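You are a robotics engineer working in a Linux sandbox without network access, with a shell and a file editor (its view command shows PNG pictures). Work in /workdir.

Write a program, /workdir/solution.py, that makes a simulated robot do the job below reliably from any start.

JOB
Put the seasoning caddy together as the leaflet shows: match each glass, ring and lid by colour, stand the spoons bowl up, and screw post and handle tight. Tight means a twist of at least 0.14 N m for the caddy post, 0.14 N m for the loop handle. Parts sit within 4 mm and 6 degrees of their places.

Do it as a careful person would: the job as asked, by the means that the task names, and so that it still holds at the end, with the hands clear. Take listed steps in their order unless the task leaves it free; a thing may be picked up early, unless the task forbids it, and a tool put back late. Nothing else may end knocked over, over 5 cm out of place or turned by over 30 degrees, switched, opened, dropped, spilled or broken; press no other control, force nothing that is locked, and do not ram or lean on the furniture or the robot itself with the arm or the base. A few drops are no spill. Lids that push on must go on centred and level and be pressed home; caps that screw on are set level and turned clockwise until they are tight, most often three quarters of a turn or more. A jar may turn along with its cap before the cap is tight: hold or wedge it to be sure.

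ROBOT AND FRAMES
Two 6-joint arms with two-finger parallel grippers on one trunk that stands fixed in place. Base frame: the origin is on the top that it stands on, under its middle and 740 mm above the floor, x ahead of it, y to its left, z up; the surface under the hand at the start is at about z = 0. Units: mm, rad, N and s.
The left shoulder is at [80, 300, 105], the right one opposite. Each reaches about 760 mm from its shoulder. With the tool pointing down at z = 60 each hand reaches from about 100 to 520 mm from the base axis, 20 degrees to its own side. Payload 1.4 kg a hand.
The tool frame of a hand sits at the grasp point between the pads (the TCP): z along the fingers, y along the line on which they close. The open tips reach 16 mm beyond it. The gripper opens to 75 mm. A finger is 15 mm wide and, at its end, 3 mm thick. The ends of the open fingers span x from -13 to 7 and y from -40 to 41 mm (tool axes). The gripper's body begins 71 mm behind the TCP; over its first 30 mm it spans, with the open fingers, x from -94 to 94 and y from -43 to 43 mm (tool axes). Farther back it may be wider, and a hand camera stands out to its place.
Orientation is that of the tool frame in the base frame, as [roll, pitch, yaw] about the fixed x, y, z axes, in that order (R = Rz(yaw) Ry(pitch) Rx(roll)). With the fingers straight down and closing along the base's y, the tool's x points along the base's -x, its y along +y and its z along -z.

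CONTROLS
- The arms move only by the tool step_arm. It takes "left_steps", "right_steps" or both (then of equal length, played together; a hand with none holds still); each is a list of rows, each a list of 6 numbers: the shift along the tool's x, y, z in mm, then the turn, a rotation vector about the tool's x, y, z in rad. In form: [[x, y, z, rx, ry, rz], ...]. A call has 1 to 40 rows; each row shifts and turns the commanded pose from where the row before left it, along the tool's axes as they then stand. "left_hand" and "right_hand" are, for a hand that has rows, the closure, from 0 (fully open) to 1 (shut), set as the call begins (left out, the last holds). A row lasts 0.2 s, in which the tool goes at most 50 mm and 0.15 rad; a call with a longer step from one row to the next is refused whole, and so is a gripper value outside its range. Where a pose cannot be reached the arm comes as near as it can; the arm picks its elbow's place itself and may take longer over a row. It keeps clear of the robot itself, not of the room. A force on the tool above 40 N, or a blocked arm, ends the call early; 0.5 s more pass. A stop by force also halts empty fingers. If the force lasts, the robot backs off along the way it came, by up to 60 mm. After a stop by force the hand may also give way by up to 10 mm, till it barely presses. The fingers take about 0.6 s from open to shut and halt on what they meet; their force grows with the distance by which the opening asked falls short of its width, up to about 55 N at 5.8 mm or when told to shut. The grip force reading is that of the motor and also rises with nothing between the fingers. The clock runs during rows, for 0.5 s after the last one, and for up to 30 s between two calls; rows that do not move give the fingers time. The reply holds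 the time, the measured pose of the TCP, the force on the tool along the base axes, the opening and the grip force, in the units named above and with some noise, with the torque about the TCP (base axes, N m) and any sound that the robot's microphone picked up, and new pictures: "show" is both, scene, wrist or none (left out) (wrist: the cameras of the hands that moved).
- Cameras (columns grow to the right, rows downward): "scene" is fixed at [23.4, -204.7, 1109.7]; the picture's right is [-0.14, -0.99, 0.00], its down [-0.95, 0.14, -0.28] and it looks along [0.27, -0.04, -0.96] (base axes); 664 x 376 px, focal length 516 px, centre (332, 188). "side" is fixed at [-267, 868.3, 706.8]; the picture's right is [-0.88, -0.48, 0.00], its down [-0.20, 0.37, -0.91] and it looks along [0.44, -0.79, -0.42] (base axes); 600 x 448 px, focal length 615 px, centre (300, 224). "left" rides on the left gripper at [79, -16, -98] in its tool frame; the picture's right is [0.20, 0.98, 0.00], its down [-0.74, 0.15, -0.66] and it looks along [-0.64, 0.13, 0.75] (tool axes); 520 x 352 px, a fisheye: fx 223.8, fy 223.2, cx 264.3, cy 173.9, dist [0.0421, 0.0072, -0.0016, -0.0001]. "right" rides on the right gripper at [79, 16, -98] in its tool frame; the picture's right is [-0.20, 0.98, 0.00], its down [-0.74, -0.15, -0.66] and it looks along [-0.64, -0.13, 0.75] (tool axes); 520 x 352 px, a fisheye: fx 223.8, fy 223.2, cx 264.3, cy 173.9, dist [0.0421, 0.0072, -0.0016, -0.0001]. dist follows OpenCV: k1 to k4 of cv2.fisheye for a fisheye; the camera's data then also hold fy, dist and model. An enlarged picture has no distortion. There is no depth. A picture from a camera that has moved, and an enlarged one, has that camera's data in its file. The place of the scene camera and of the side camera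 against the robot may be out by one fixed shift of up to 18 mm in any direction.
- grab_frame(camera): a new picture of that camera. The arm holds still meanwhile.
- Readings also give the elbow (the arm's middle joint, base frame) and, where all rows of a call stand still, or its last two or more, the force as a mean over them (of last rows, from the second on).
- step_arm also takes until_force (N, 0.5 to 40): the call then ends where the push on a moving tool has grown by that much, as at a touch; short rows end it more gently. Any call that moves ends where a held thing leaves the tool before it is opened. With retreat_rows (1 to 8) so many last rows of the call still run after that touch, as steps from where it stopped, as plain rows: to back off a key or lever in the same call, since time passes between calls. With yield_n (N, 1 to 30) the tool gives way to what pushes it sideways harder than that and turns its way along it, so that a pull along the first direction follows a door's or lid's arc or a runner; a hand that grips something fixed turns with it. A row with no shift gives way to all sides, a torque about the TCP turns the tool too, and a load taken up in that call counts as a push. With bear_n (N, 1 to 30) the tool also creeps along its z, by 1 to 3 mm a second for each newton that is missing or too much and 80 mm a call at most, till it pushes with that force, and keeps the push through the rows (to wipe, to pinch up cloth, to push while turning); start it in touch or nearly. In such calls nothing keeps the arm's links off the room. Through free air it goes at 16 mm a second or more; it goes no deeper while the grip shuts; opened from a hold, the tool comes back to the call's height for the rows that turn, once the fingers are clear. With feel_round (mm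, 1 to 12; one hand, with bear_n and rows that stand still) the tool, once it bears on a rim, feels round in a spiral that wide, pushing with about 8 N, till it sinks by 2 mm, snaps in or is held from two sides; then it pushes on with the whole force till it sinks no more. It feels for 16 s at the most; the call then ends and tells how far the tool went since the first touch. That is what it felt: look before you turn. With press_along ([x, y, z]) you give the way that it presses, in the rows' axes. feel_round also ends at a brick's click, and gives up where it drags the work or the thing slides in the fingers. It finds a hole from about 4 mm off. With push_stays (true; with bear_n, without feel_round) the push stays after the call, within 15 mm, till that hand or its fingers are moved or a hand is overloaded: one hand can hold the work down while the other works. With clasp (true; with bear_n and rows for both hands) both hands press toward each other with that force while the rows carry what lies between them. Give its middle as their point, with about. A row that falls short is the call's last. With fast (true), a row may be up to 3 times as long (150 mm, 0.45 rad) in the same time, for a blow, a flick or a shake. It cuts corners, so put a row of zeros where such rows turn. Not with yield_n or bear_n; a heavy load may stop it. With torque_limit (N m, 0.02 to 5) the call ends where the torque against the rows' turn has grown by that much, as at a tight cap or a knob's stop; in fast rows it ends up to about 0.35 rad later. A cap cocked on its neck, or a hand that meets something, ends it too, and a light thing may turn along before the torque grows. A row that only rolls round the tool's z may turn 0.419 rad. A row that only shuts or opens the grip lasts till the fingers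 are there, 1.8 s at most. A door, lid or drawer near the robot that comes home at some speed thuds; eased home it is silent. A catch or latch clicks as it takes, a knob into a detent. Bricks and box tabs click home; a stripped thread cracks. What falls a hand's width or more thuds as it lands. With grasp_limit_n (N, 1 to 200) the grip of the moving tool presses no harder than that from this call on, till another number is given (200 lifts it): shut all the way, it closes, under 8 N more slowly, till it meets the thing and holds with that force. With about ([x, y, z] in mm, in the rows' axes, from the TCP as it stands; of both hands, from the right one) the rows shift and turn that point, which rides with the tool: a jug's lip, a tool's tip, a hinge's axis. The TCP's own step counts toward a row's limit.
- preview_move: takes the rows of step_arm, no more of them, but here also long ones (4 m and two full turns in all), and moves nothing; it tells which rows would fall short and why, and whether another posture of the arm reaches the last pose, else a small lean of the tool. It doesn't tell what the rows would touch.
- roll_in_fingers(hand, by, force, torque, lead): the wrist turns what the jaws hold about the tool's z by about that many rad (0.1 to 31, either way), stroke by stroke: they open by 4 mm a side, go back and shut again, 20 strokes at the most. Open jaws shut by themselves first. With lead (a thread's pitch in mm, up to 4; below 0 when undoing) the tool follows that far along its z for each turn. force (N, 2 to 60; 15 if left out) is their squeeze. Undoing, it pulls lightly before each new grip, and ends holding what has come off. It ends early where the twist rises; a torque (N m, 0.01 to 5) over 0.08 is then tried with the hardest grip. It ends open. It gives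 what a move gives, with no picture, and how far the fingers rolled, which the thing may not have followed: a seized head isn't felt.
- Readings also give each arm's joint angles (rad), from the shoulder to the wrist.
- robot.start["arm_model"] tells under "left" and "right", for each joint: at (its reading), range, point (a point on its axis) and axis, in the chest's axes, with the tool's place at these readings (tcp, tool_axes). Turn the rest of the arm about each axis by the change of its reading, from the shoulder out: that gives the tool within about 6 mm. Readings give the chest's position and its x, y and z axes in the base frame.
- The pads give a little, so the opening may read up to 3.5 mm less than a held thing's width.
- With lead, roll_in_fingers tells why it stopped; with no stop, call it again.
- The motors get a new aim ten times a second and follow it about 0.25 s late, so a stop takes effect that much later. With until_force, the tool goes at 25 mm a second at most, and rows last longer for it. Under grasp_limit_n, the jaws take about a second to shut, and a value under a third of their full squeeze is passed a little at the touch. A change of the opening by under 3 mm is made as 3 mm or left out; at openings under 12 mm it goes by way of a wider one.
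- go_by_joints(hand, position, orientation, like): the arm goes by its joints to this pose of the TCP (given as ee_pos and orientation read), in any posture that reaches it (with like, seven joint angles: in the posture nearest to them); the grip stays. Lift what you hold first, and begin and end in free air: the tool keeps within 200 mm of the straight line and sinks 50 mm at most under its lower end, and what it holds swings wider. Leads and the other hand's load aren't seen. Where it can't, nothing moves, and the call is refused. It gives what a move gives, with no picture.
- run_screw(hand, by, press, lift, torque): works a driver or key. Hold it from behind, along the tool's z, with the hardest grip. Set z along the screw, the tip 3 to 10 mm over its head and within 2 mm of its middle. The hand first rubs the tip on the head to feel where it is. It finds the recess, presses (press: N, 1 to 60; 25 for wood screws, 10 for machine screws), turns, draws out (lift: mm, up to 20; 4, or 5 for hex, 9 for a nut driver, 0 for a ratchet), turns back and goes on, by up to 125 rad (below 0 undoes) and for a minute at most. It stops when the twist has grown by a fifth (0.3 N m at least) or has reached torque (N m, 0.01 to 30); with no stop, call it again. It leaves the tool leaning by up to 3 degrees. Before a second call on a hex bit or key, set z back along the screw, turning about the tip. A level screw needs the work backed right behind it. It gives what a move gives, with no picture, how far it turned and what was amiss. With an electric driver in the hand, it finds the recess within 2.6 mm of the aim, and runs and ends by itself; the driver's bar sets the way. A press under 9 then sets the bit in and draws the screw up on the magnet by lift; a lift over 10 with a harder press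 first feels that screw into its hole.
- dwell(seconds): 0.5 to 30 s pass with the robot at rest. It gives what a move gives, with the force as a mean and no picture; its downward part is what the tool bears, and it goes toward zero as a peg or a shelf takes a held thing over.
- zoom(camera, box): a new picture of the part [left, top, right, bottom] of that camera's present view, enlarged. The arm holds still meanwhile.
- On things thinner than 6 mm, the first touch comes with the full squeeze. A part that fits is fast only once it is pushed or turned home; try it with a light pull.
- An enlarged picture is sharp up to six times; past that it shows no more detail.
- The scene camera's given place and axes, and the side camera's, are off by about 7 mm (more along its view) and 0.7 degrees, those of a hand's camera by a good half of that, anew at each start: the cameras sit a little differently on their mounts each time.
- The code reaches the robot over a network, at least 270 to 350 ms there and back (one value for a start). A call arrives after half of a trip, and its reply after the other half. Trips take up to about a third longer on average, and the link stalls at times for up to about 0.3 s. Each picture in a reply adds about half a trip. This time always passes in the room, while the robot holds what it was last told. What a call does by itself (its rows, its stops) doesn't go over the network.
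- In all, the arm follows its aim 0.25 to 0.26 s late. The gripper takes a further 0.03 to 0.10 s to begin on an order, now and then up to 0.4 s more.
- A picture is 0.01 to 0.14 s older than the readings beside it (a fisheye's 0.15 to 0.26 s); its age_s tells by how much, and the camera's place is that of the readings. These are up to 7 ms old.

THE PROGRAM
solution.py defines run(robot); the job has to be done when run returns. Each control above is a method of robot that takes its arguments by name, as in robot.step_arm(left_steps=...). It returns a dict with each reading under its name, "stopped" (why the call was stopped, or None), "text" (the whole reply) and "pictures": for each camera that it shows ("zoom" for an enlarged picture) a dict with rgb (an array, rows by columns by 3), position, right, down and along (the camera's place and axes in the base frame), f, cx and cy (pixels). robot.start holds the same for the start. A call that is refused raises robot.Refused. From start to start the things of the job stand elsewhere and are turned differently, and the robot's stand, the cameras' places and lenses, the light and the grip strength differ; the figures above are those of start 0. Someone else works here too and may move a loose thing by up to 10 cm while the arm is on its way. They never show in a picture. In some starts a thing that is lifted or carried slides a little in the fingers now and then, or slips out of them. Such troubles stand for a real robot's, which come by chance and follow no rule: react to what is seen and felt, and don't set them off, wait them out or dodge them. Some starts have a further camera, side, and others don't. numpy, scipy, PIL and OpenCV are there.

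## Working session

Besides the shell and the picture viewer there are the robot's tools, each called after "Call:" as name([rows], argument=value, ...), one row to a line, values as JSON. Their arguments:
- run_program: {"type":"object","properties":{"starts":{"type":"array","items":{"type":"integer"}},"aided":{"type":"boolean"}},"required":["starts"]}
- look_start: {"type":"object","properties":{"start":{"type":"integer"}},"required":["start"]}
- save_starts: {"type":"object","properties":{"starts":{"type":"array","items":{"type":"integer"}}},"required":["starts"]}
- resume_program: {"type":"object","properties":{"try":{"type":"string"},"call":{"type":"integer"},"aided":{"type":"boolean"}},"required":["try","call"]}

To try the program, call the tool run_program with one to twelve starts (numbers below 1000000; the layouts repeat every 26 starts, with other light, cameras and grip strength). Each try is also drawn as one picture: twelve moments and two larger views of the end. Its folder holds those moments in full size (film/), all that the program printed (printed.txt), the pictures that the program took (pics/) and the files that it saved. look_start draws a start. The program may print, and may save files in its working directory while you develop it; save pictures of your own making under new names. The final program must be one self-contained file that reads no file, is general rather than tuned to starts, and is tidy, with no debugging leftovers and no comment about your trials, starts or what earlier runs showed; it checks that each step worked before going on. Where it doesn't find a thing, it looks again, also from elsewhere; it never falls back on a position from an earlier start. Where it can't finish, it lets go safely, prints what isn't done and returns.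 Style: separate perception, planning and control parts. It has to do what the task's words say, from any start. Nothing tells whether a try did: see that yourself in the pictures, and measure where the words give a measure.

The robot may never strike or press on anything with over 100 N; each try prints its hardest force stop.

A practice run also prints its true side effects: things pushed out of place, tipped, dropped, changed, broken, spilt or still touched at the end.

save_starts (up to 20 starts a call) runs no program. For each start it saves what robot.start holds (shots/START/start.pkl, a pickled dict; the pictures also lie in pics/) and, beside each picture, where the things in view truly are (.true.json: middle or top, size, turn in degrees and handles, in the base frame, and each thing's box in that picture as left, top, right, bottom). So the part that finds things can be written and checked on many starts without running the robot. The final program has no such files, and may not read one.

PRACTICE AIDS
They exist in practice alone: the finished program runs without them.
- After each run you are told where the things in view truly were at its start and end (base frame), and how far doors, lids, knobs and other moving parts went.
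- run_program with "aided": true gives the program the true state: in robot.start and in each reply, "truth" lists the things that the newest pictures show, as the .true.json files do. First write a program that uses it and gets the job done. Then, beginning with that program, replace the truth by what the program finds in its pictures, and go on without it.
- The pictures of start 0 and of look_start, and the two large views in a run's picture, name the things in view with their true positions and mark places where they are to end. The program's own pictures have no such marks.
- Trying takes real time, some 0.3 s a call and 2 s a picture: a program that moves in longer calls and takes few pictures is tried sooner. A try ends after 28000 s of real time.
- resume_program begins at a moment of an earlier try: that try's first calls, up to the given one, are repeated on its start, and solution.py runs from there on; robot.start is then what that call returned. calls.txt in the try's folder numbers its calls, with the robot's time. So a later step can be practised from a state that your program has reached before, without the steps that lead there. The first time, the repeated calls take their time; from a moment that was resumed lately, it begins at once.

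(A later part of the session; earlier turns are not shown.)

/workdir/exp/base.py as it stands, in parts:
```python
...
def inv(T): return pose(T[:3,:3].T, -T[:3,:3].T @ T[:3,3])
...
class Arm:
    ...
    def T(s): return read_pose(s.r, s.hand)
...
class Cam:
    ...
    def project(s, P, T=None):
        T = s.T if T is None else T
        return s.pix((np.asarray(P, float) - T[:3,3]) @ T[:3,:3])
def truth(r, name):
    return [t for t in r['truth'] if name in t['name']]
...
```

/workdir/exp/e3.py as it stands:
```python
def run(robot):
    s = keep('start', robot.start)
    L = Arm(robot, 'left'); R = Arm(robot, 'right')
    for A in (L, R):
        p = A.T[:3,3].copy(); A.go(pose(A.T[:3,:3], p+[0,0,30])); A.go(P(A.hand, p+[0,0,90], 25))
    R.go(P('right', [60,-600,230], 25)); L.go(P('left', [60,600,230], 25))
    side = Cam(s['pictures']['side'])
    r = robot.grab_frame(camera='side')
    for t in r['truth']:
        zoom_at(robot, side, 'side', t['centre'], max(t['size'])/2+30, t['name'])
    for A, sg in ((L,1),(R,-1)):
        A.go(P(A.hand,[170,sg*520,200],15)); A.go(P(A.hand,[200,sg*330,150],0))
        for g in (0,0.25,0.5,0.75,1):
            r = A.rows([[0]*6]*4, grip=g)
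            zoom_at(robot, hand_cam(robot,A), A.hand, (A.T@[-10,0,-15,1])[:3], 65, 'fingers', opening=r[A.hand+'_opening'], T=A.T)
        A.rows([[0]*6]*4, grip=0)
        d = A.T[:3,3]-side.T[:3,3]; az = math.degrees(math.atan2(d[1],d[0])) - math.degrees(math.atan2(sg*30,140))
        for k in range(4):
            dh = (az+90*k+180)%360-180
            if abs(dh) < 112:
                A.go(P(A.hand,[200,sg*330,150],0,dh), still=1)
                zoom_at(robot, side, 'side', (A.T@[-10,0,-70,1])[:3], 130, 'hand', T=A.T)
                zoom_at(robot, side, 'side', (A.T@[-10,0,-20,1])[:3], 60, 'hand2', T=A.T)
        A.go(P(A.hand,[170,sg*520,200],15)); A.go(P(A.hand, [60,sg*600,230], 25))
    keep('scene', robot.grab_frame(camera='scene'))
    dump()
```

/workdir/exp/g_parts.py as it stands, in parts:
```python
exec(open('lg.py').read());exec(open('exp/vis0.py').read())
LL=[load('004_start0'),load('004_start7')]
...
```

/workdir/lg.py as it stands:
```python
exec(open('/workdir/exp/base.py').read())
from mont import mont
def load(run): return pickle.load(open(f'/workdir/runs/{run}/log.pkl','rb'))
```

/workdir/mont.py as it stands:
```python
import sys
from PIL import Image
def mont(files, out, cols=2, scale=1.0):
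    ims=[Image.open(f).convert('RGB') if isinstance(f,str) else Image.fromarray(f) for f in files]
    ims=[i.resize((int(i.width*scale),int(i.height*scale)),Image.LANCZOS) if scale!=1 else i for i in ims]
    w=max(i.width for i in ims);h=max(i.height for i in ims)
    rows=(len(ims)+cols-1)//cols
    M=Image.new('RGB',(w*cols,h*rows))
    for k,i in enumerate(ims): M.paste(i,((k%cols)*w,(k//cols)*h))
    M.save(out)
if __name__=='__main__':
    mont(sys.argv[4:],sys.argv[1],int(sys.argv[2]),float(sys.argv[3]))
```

View /workdir/tmp/a.png

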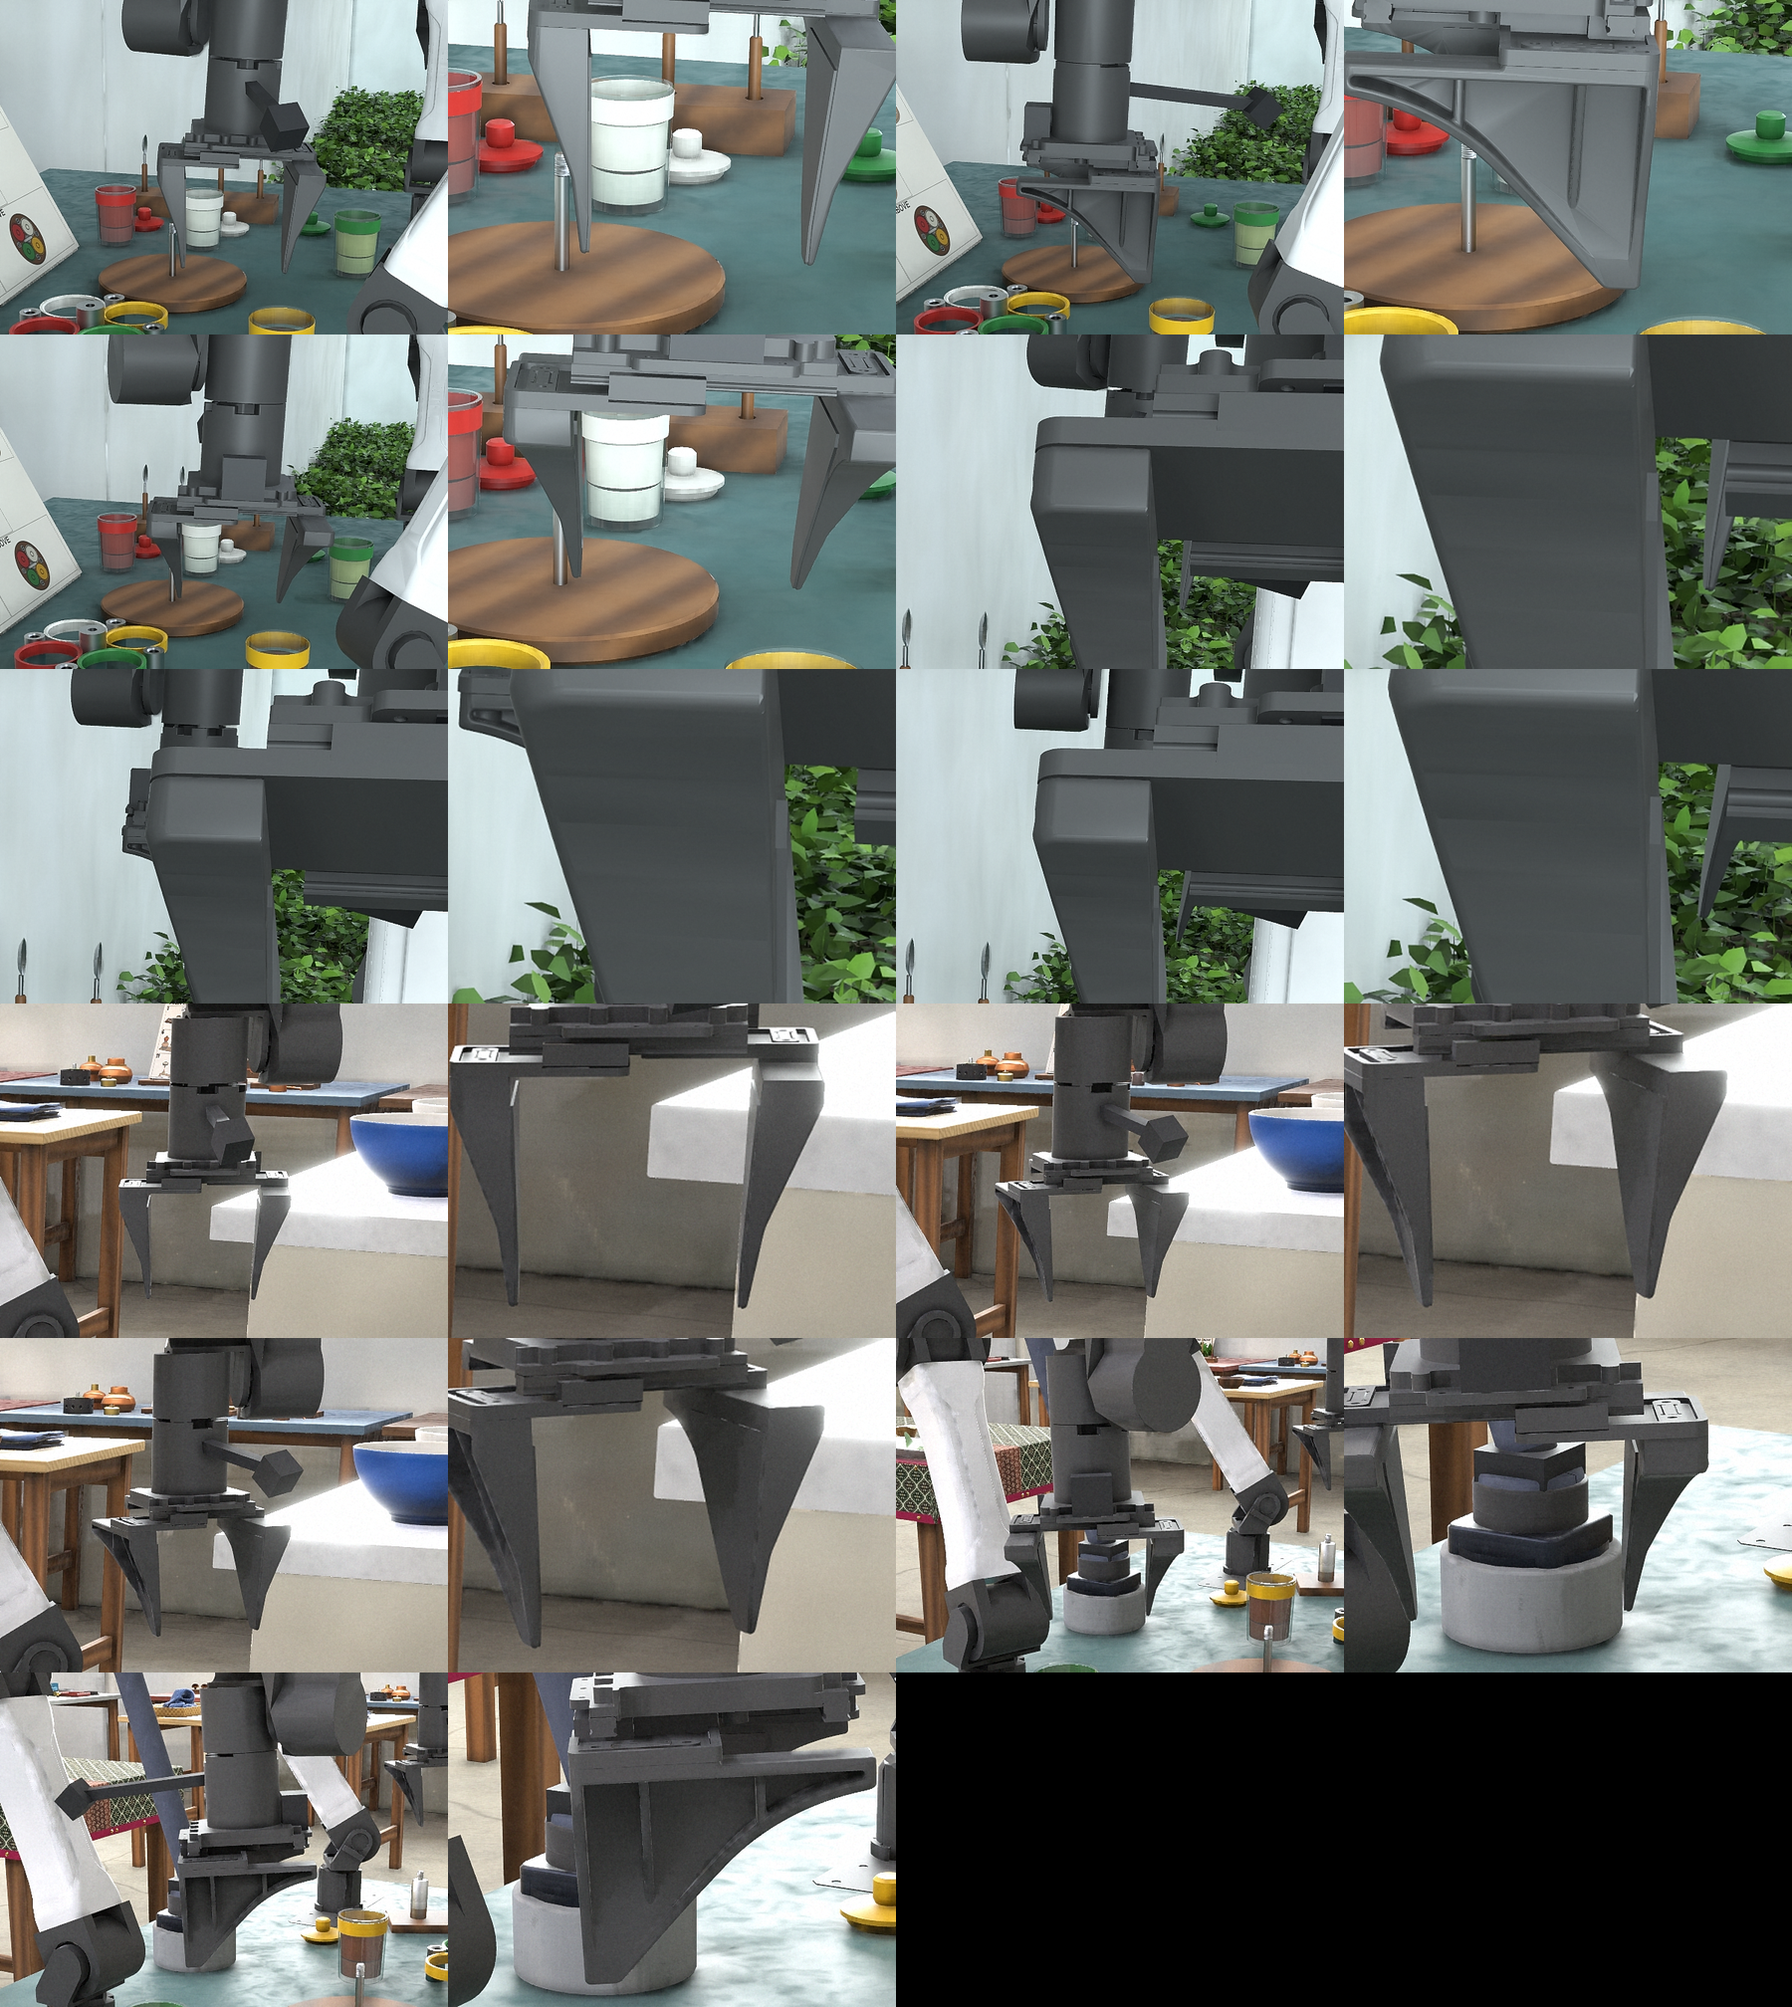

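View /workdir/tmp/b.png

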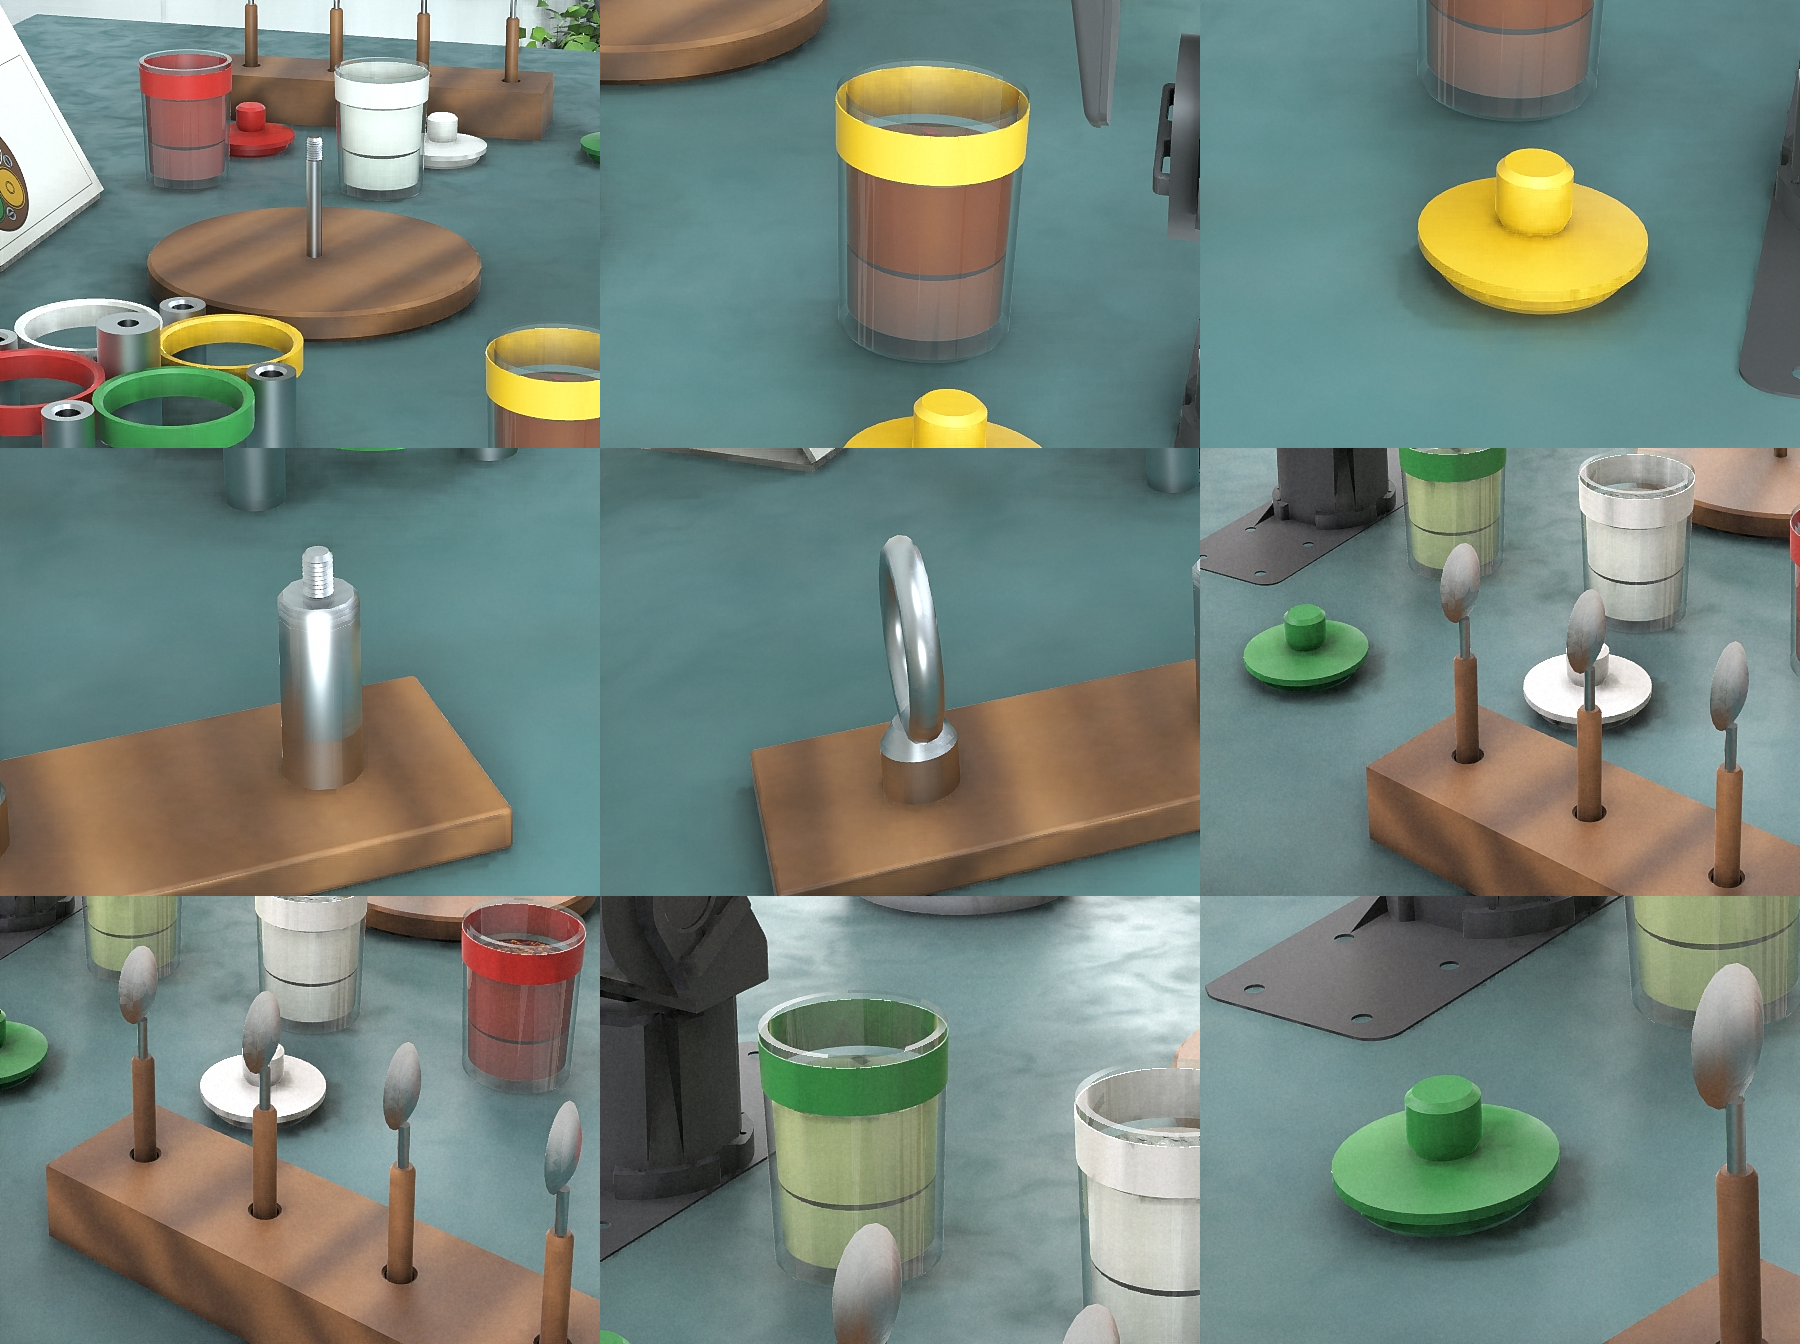

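```bash
cd /workdir; cat > exp/g2.py <<'EOF'
exec(open('lg.py').read());exec(open('exp/vis0.py').read())
A=load('005_start2');B=load('005_start12')
def rect(L,i,u0,centre,w,z0,z1,s=9,anchor=None):
    """resample onto the vertical plane through the part, facing the camera; pixel u0 is the point at height anchor on the axis"""
    cam=Cam(L[i]['pictures']['zoom']);c=np.array([centre[0],centre[1],anchor]);v=c-cam.T[:3,3];e=np.array([v[1],-v[0],0]);e/=np.linalg.norm(e)
    xs=np.arange(-w,w,1/s);zs=np.arange(z1,z0,-1/s)
    Pn=np.array([centre[0],centre[1],0])+xs[None,:,None]*e+zs[:,None,None]*np.array([0,0,1.])
    U=cam.project(Pn)+np.array(u0)-cam.project(c)
    im=cv2.remap(cam.rgb,U[...,0].astype('f')-.5,U[...,1].astype('f')-.5,cv2.INTER_CUBIC)
    for z in range(int(z0)//2*2+2,int(z1),2):
        y=int((z1-z)*s);cv2.line(im,(0,y),(14 if z%10==0 else 6,y),(255,255,255));cv2.line(im,(int(w*s)-2,y),(int(w*s)+2,y),(255,0,255))
        if z%10==0:cv2.putText(im,str(z),(16,y+4),0,.45,(255,255,255))
    for x in range(-int(w)//2*2,int(w),2):
        cv2.line(im,(int((x+w)*s),0),(int((x+w)*s),14 if x%10==0 else 6),(255,255,255))
    print(np.degrees(np.arcsin(-v[2]/np.linalg.norm(v))))
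    return im
t=lambda L,n:truth(L[0],n)[0]['centre']
ims=[rect(A,15,(317.5,103),t(A,'post'),18,-8,84,anchor=64),rect(A,16,(321,333),t(A,'loop'),18,-8,84,anchor=0),rect(A,8,(332,91),t(A,'fish'),32,-12,88,anchor=76),rect(B,4,(268,307),t(B,'spoon'),16,20,124,anchor=32)]
H=max(i.shape[0] for i in ims)
from PIL import Image
Image.fromarray(np.hstack([np.pad(i,((0,H-i.shape[0]),(0,4),(0,0))) for i in ims])).save('tmp/a.png')
EOF
python3 exp/g2.py
```

```text
27.742186561625875
33.500525855990965
21.32570418847923
32.51056818560188
```

View /workdir/tmp/a.png

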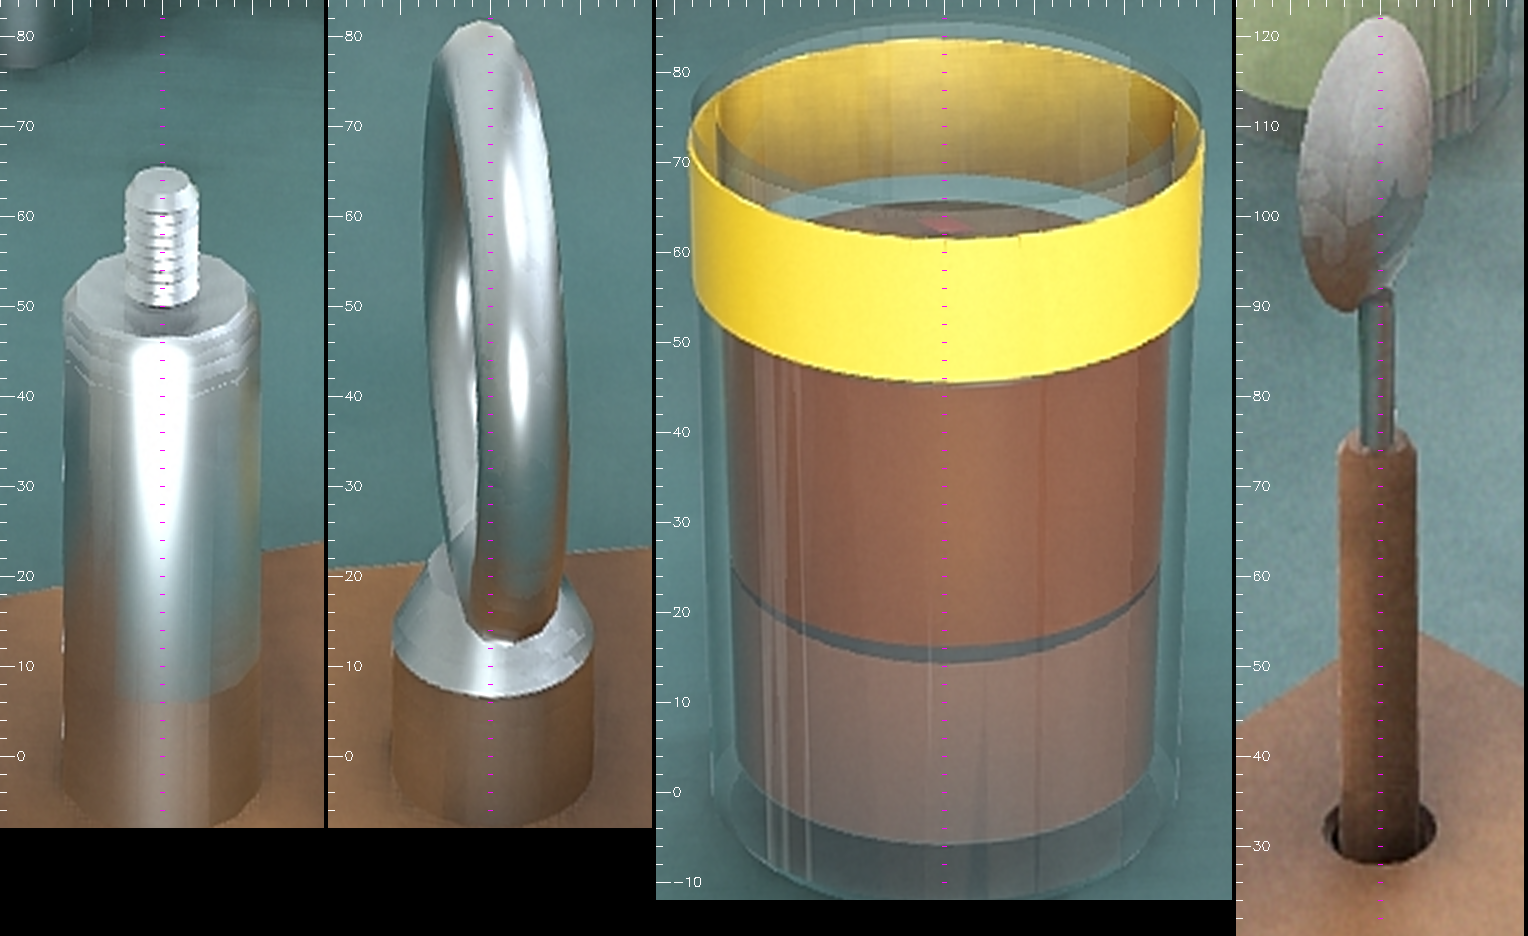

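```bash
cd /workdir
python3 - <<'EOF'
exec(open('lg.py').read())
A=load('005_start2');B=load('005_start12')
ims=[]
for d in (A[17],A[19],B[17],B[27]):
    im=cv2.resize(d['pictures']['zoom']['rgb'],None,fx=1.6,fy=1.6,interpolation=cv2.INTER_CUBIC)
    im=(255*(im/255.)**.7).astype('u1')
    cam=Cam(d['pictures']['zoom']);o=d['opening']/2
    for s in(1,-1):
        for p in([0,s*o,0],[0,s*o,16],[0,s*o,-40]):
            cv2.circle(im,tuple((cam.project((d['T']@np.r_[p,1])[:3])*1.6).astype(int)),3,(255,0,255),-1)
    ims.append(im)
mont(ims,'tmp/a.png')
# side view of finger rectified
d=A[25];cam=Cam(d['pictures']['zoom']);T=d['T'];s=6
xs=np.arange(-100,20,1/s);zs=np.arange(-90,25,1/s);sy=np.sign((inv(T)@cam.T)[1,3])
Pn=np.stack(np.broadcast_arrays(xs[None,:],sy*39.,zs[:,None]),-1)@T[:3,:3].T+T[:3,3]
U=cam.project(Pn);im=cv2.remap(cam.rgb,U[...,0].astype('f'),U[...,1].astype('f'),cv2.INTER_CUBIC)
for v in range(-100,30,10):
    cv2.line(im,((v+100)*s,0),((v+100)*s,999),(255,0,255));cv2.line(im,(0,(v+90)*s),(999,(v+90)*s),(255,0,255));cv2.putText(im,str(v),((v+100)*s,12),0,.4,(255,255,0));cv2.putText(im,str(v),(0,(v+90)*s),0,.4,(255,255,0))
d=B[23];cam=Cam(d['pictures']['zoom']);T=d['T']
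xs=np.arange(-75,75,1/s)
Pn=np.stack(np.broadcast_arrays(0.,xs[None,:],zs[:,None]),-1)@T[:3,:3].T+T[:3,3]
U=cam.project(Pn);im2=cv2.remap(cam.rgb,U[...,0].astype('f'),U[...,1].astype('f'),cv2.INTER_CUBIC)
for v in range(-100,80,10):
    cv2.line(im2,((v+75)*s,0),((v+75)*s,999),(255,0,255));cv2.line(im2,(0,(v+90)*s),(999,(v+90)*s),(255,0,255));cv2.putText(im2,str(v),((v+75)*s,12),0,.4,(255,255,0))
from PIL import Image
Image.fromarray(np.hstack([im,im2])).save('tmp/b.png')
EOF
```

```text
Traceback (most recent call last):
  File "<stdin>", line 7, in <module>
KeyError: 'opening'
```

View /workdir/tmp/a.png

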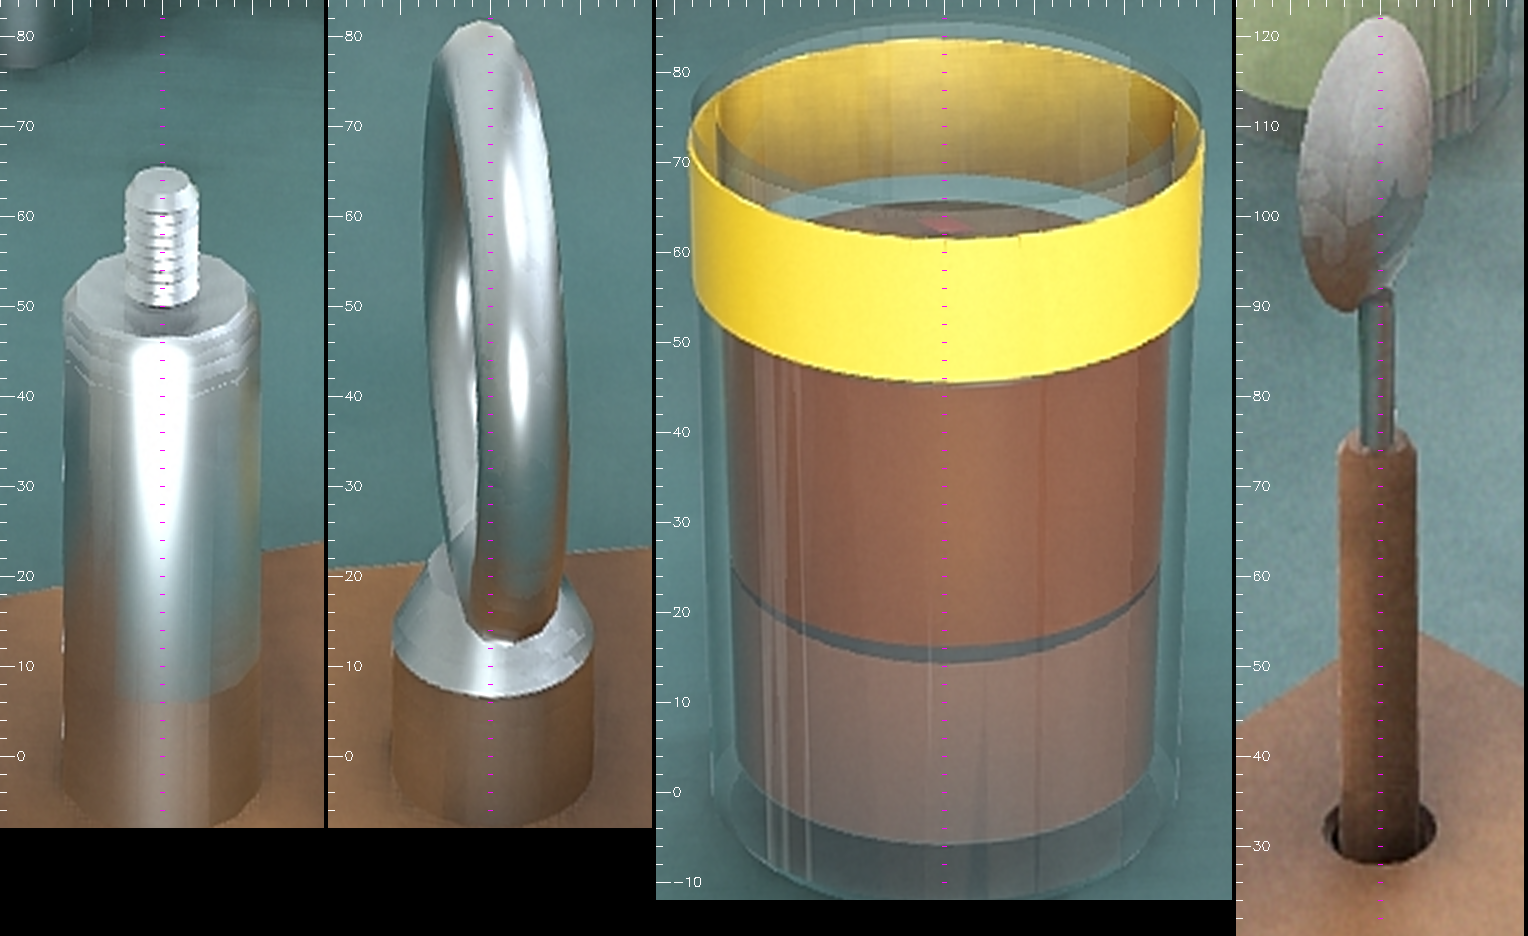

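View /workdir/tmp/b.png

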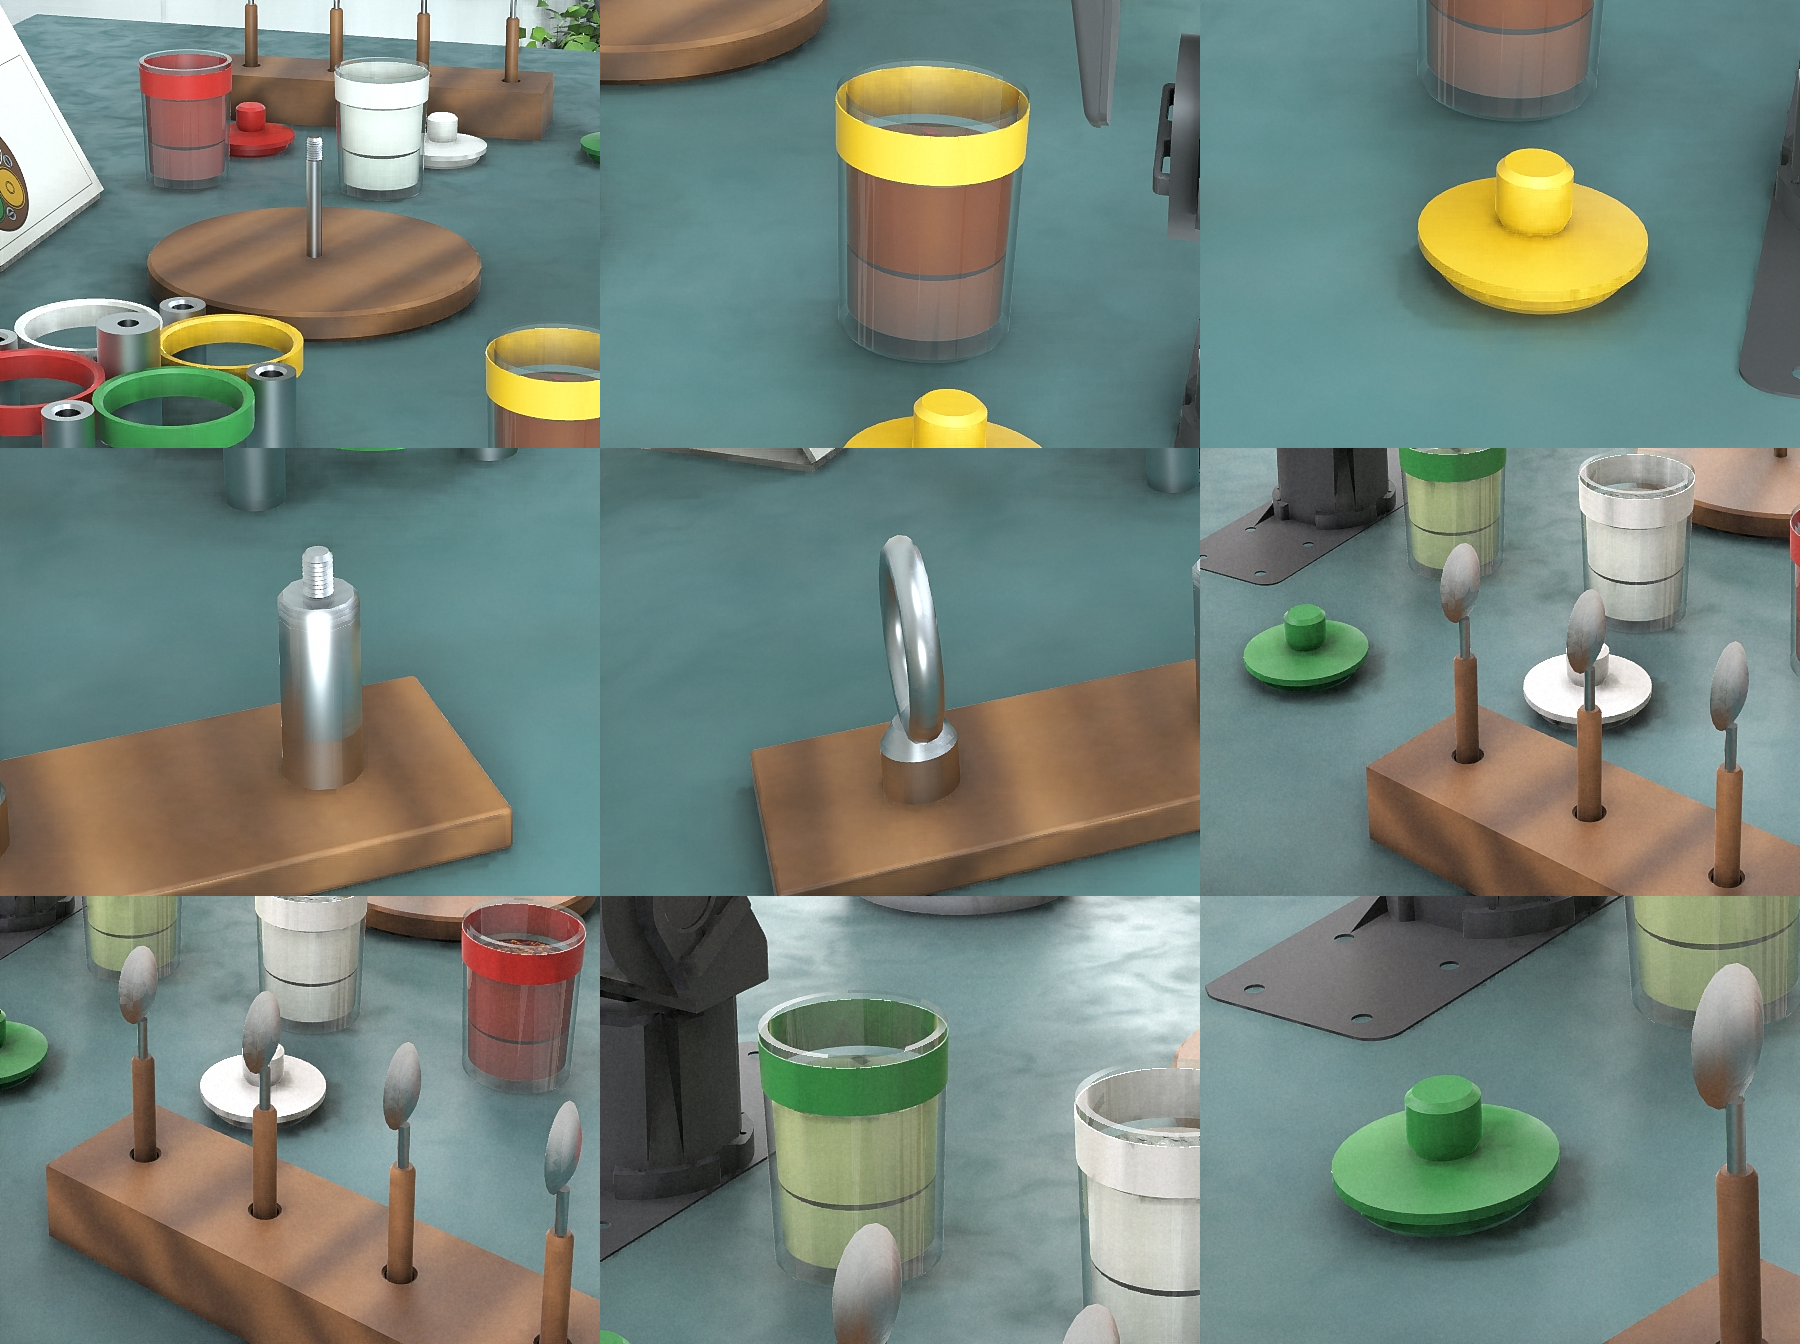

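```bash
cd /workdir; rm tmp/a.png tmp/b.png; python3 - <<'EOF'
exec(open('lg.py').read())
A=load('005_start2');B=load('005_start12')
ims=[]
for d in (A[17],A[19],B[28]):
    im=cv2.resize(d['pictures']['zoom']['rgb'],None,fx=1.2,fy=1.2,interpolation=cv2.INTER_CUBIC)
    im=(255*(im/255.)**.7).astype('u1')
    cam=Cam(d['pictures']['zoom']);o=d['opening']/2
    for s in(1,-1):
        for p in([0,s*o,0],[0,s*o,16],[0,s*o,-40]):
            cv2.circle(im,tuple((cam.project((d['T']@np.r_[p,1])[:3])*1.2).astype(int)),2,(255,0,255),-1)
    ims.append(im)
mont(ims,'tmp/a.png',3)
d=A[25];cam=Cam(d['pictures']['zoom']);T=d['T'];s=5
xs=np.arange(-100,20,1/s);zs=np.arange(-90,25,1/s);sy=np.sign((inv(T)@cam.T)[1,3])
Pn=np.stack(np.broadcast_arrays(xs[None,:],sy*39.,zs[:,None]),-1)@T[:3,:3].T+T[:3,3]
U=cam.project(Pn);im=cv2.remap(cam.rgb,U[...,0].astype('f'),U[...,1].astype('f'),cv2.INTER_CUBIC)
for v in range(-100,30,10):
    cv2.line(im,((v+100)*s,0),((v+100)*s,999),(255,0,255));cv2.line(im,(0,(v+90)*s),(999,(v+90)*s),(255,0,255));cv2.putText(im,str(v),((v+100)*s,12),0,.4,(255,255,0));cv2.putText(im,str(v),(0,(v+90)*s),0,.4,(255,255,0))
d=B[23];cam=Cam(d['pictures']['zoom']);T=d['T']
xs=np.arange(-75,75,1/s)
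Pn=np.stack(np.broadcast_arrays(0.,xs[None,:],zs[:,None]),-1)@T[:3,:3].T+T[:3,3]
U=cam.project(Pn);im2=cv2.remap(cam.rgb,U[...,0].astype('f'),U[...,1].astype('f'),cv2.INTER_CUBIC)
for v in range(-100,80,10):
    cv2.line(im2,((v+75)*s,0),((v+75)*s,999),(255,0,255));cv2.line(im2,(0,(v+90)*s),(999,(v+90)*s),(255,0,255));cv2.putText(im2,str(v),((v+75)*s,12),0,.4,(255,255,0))
from PIL import Image
Image.fromarray(np.hstack([im,im2])).save('tmp/b.png')
EOF
```

```text
(no output)
```

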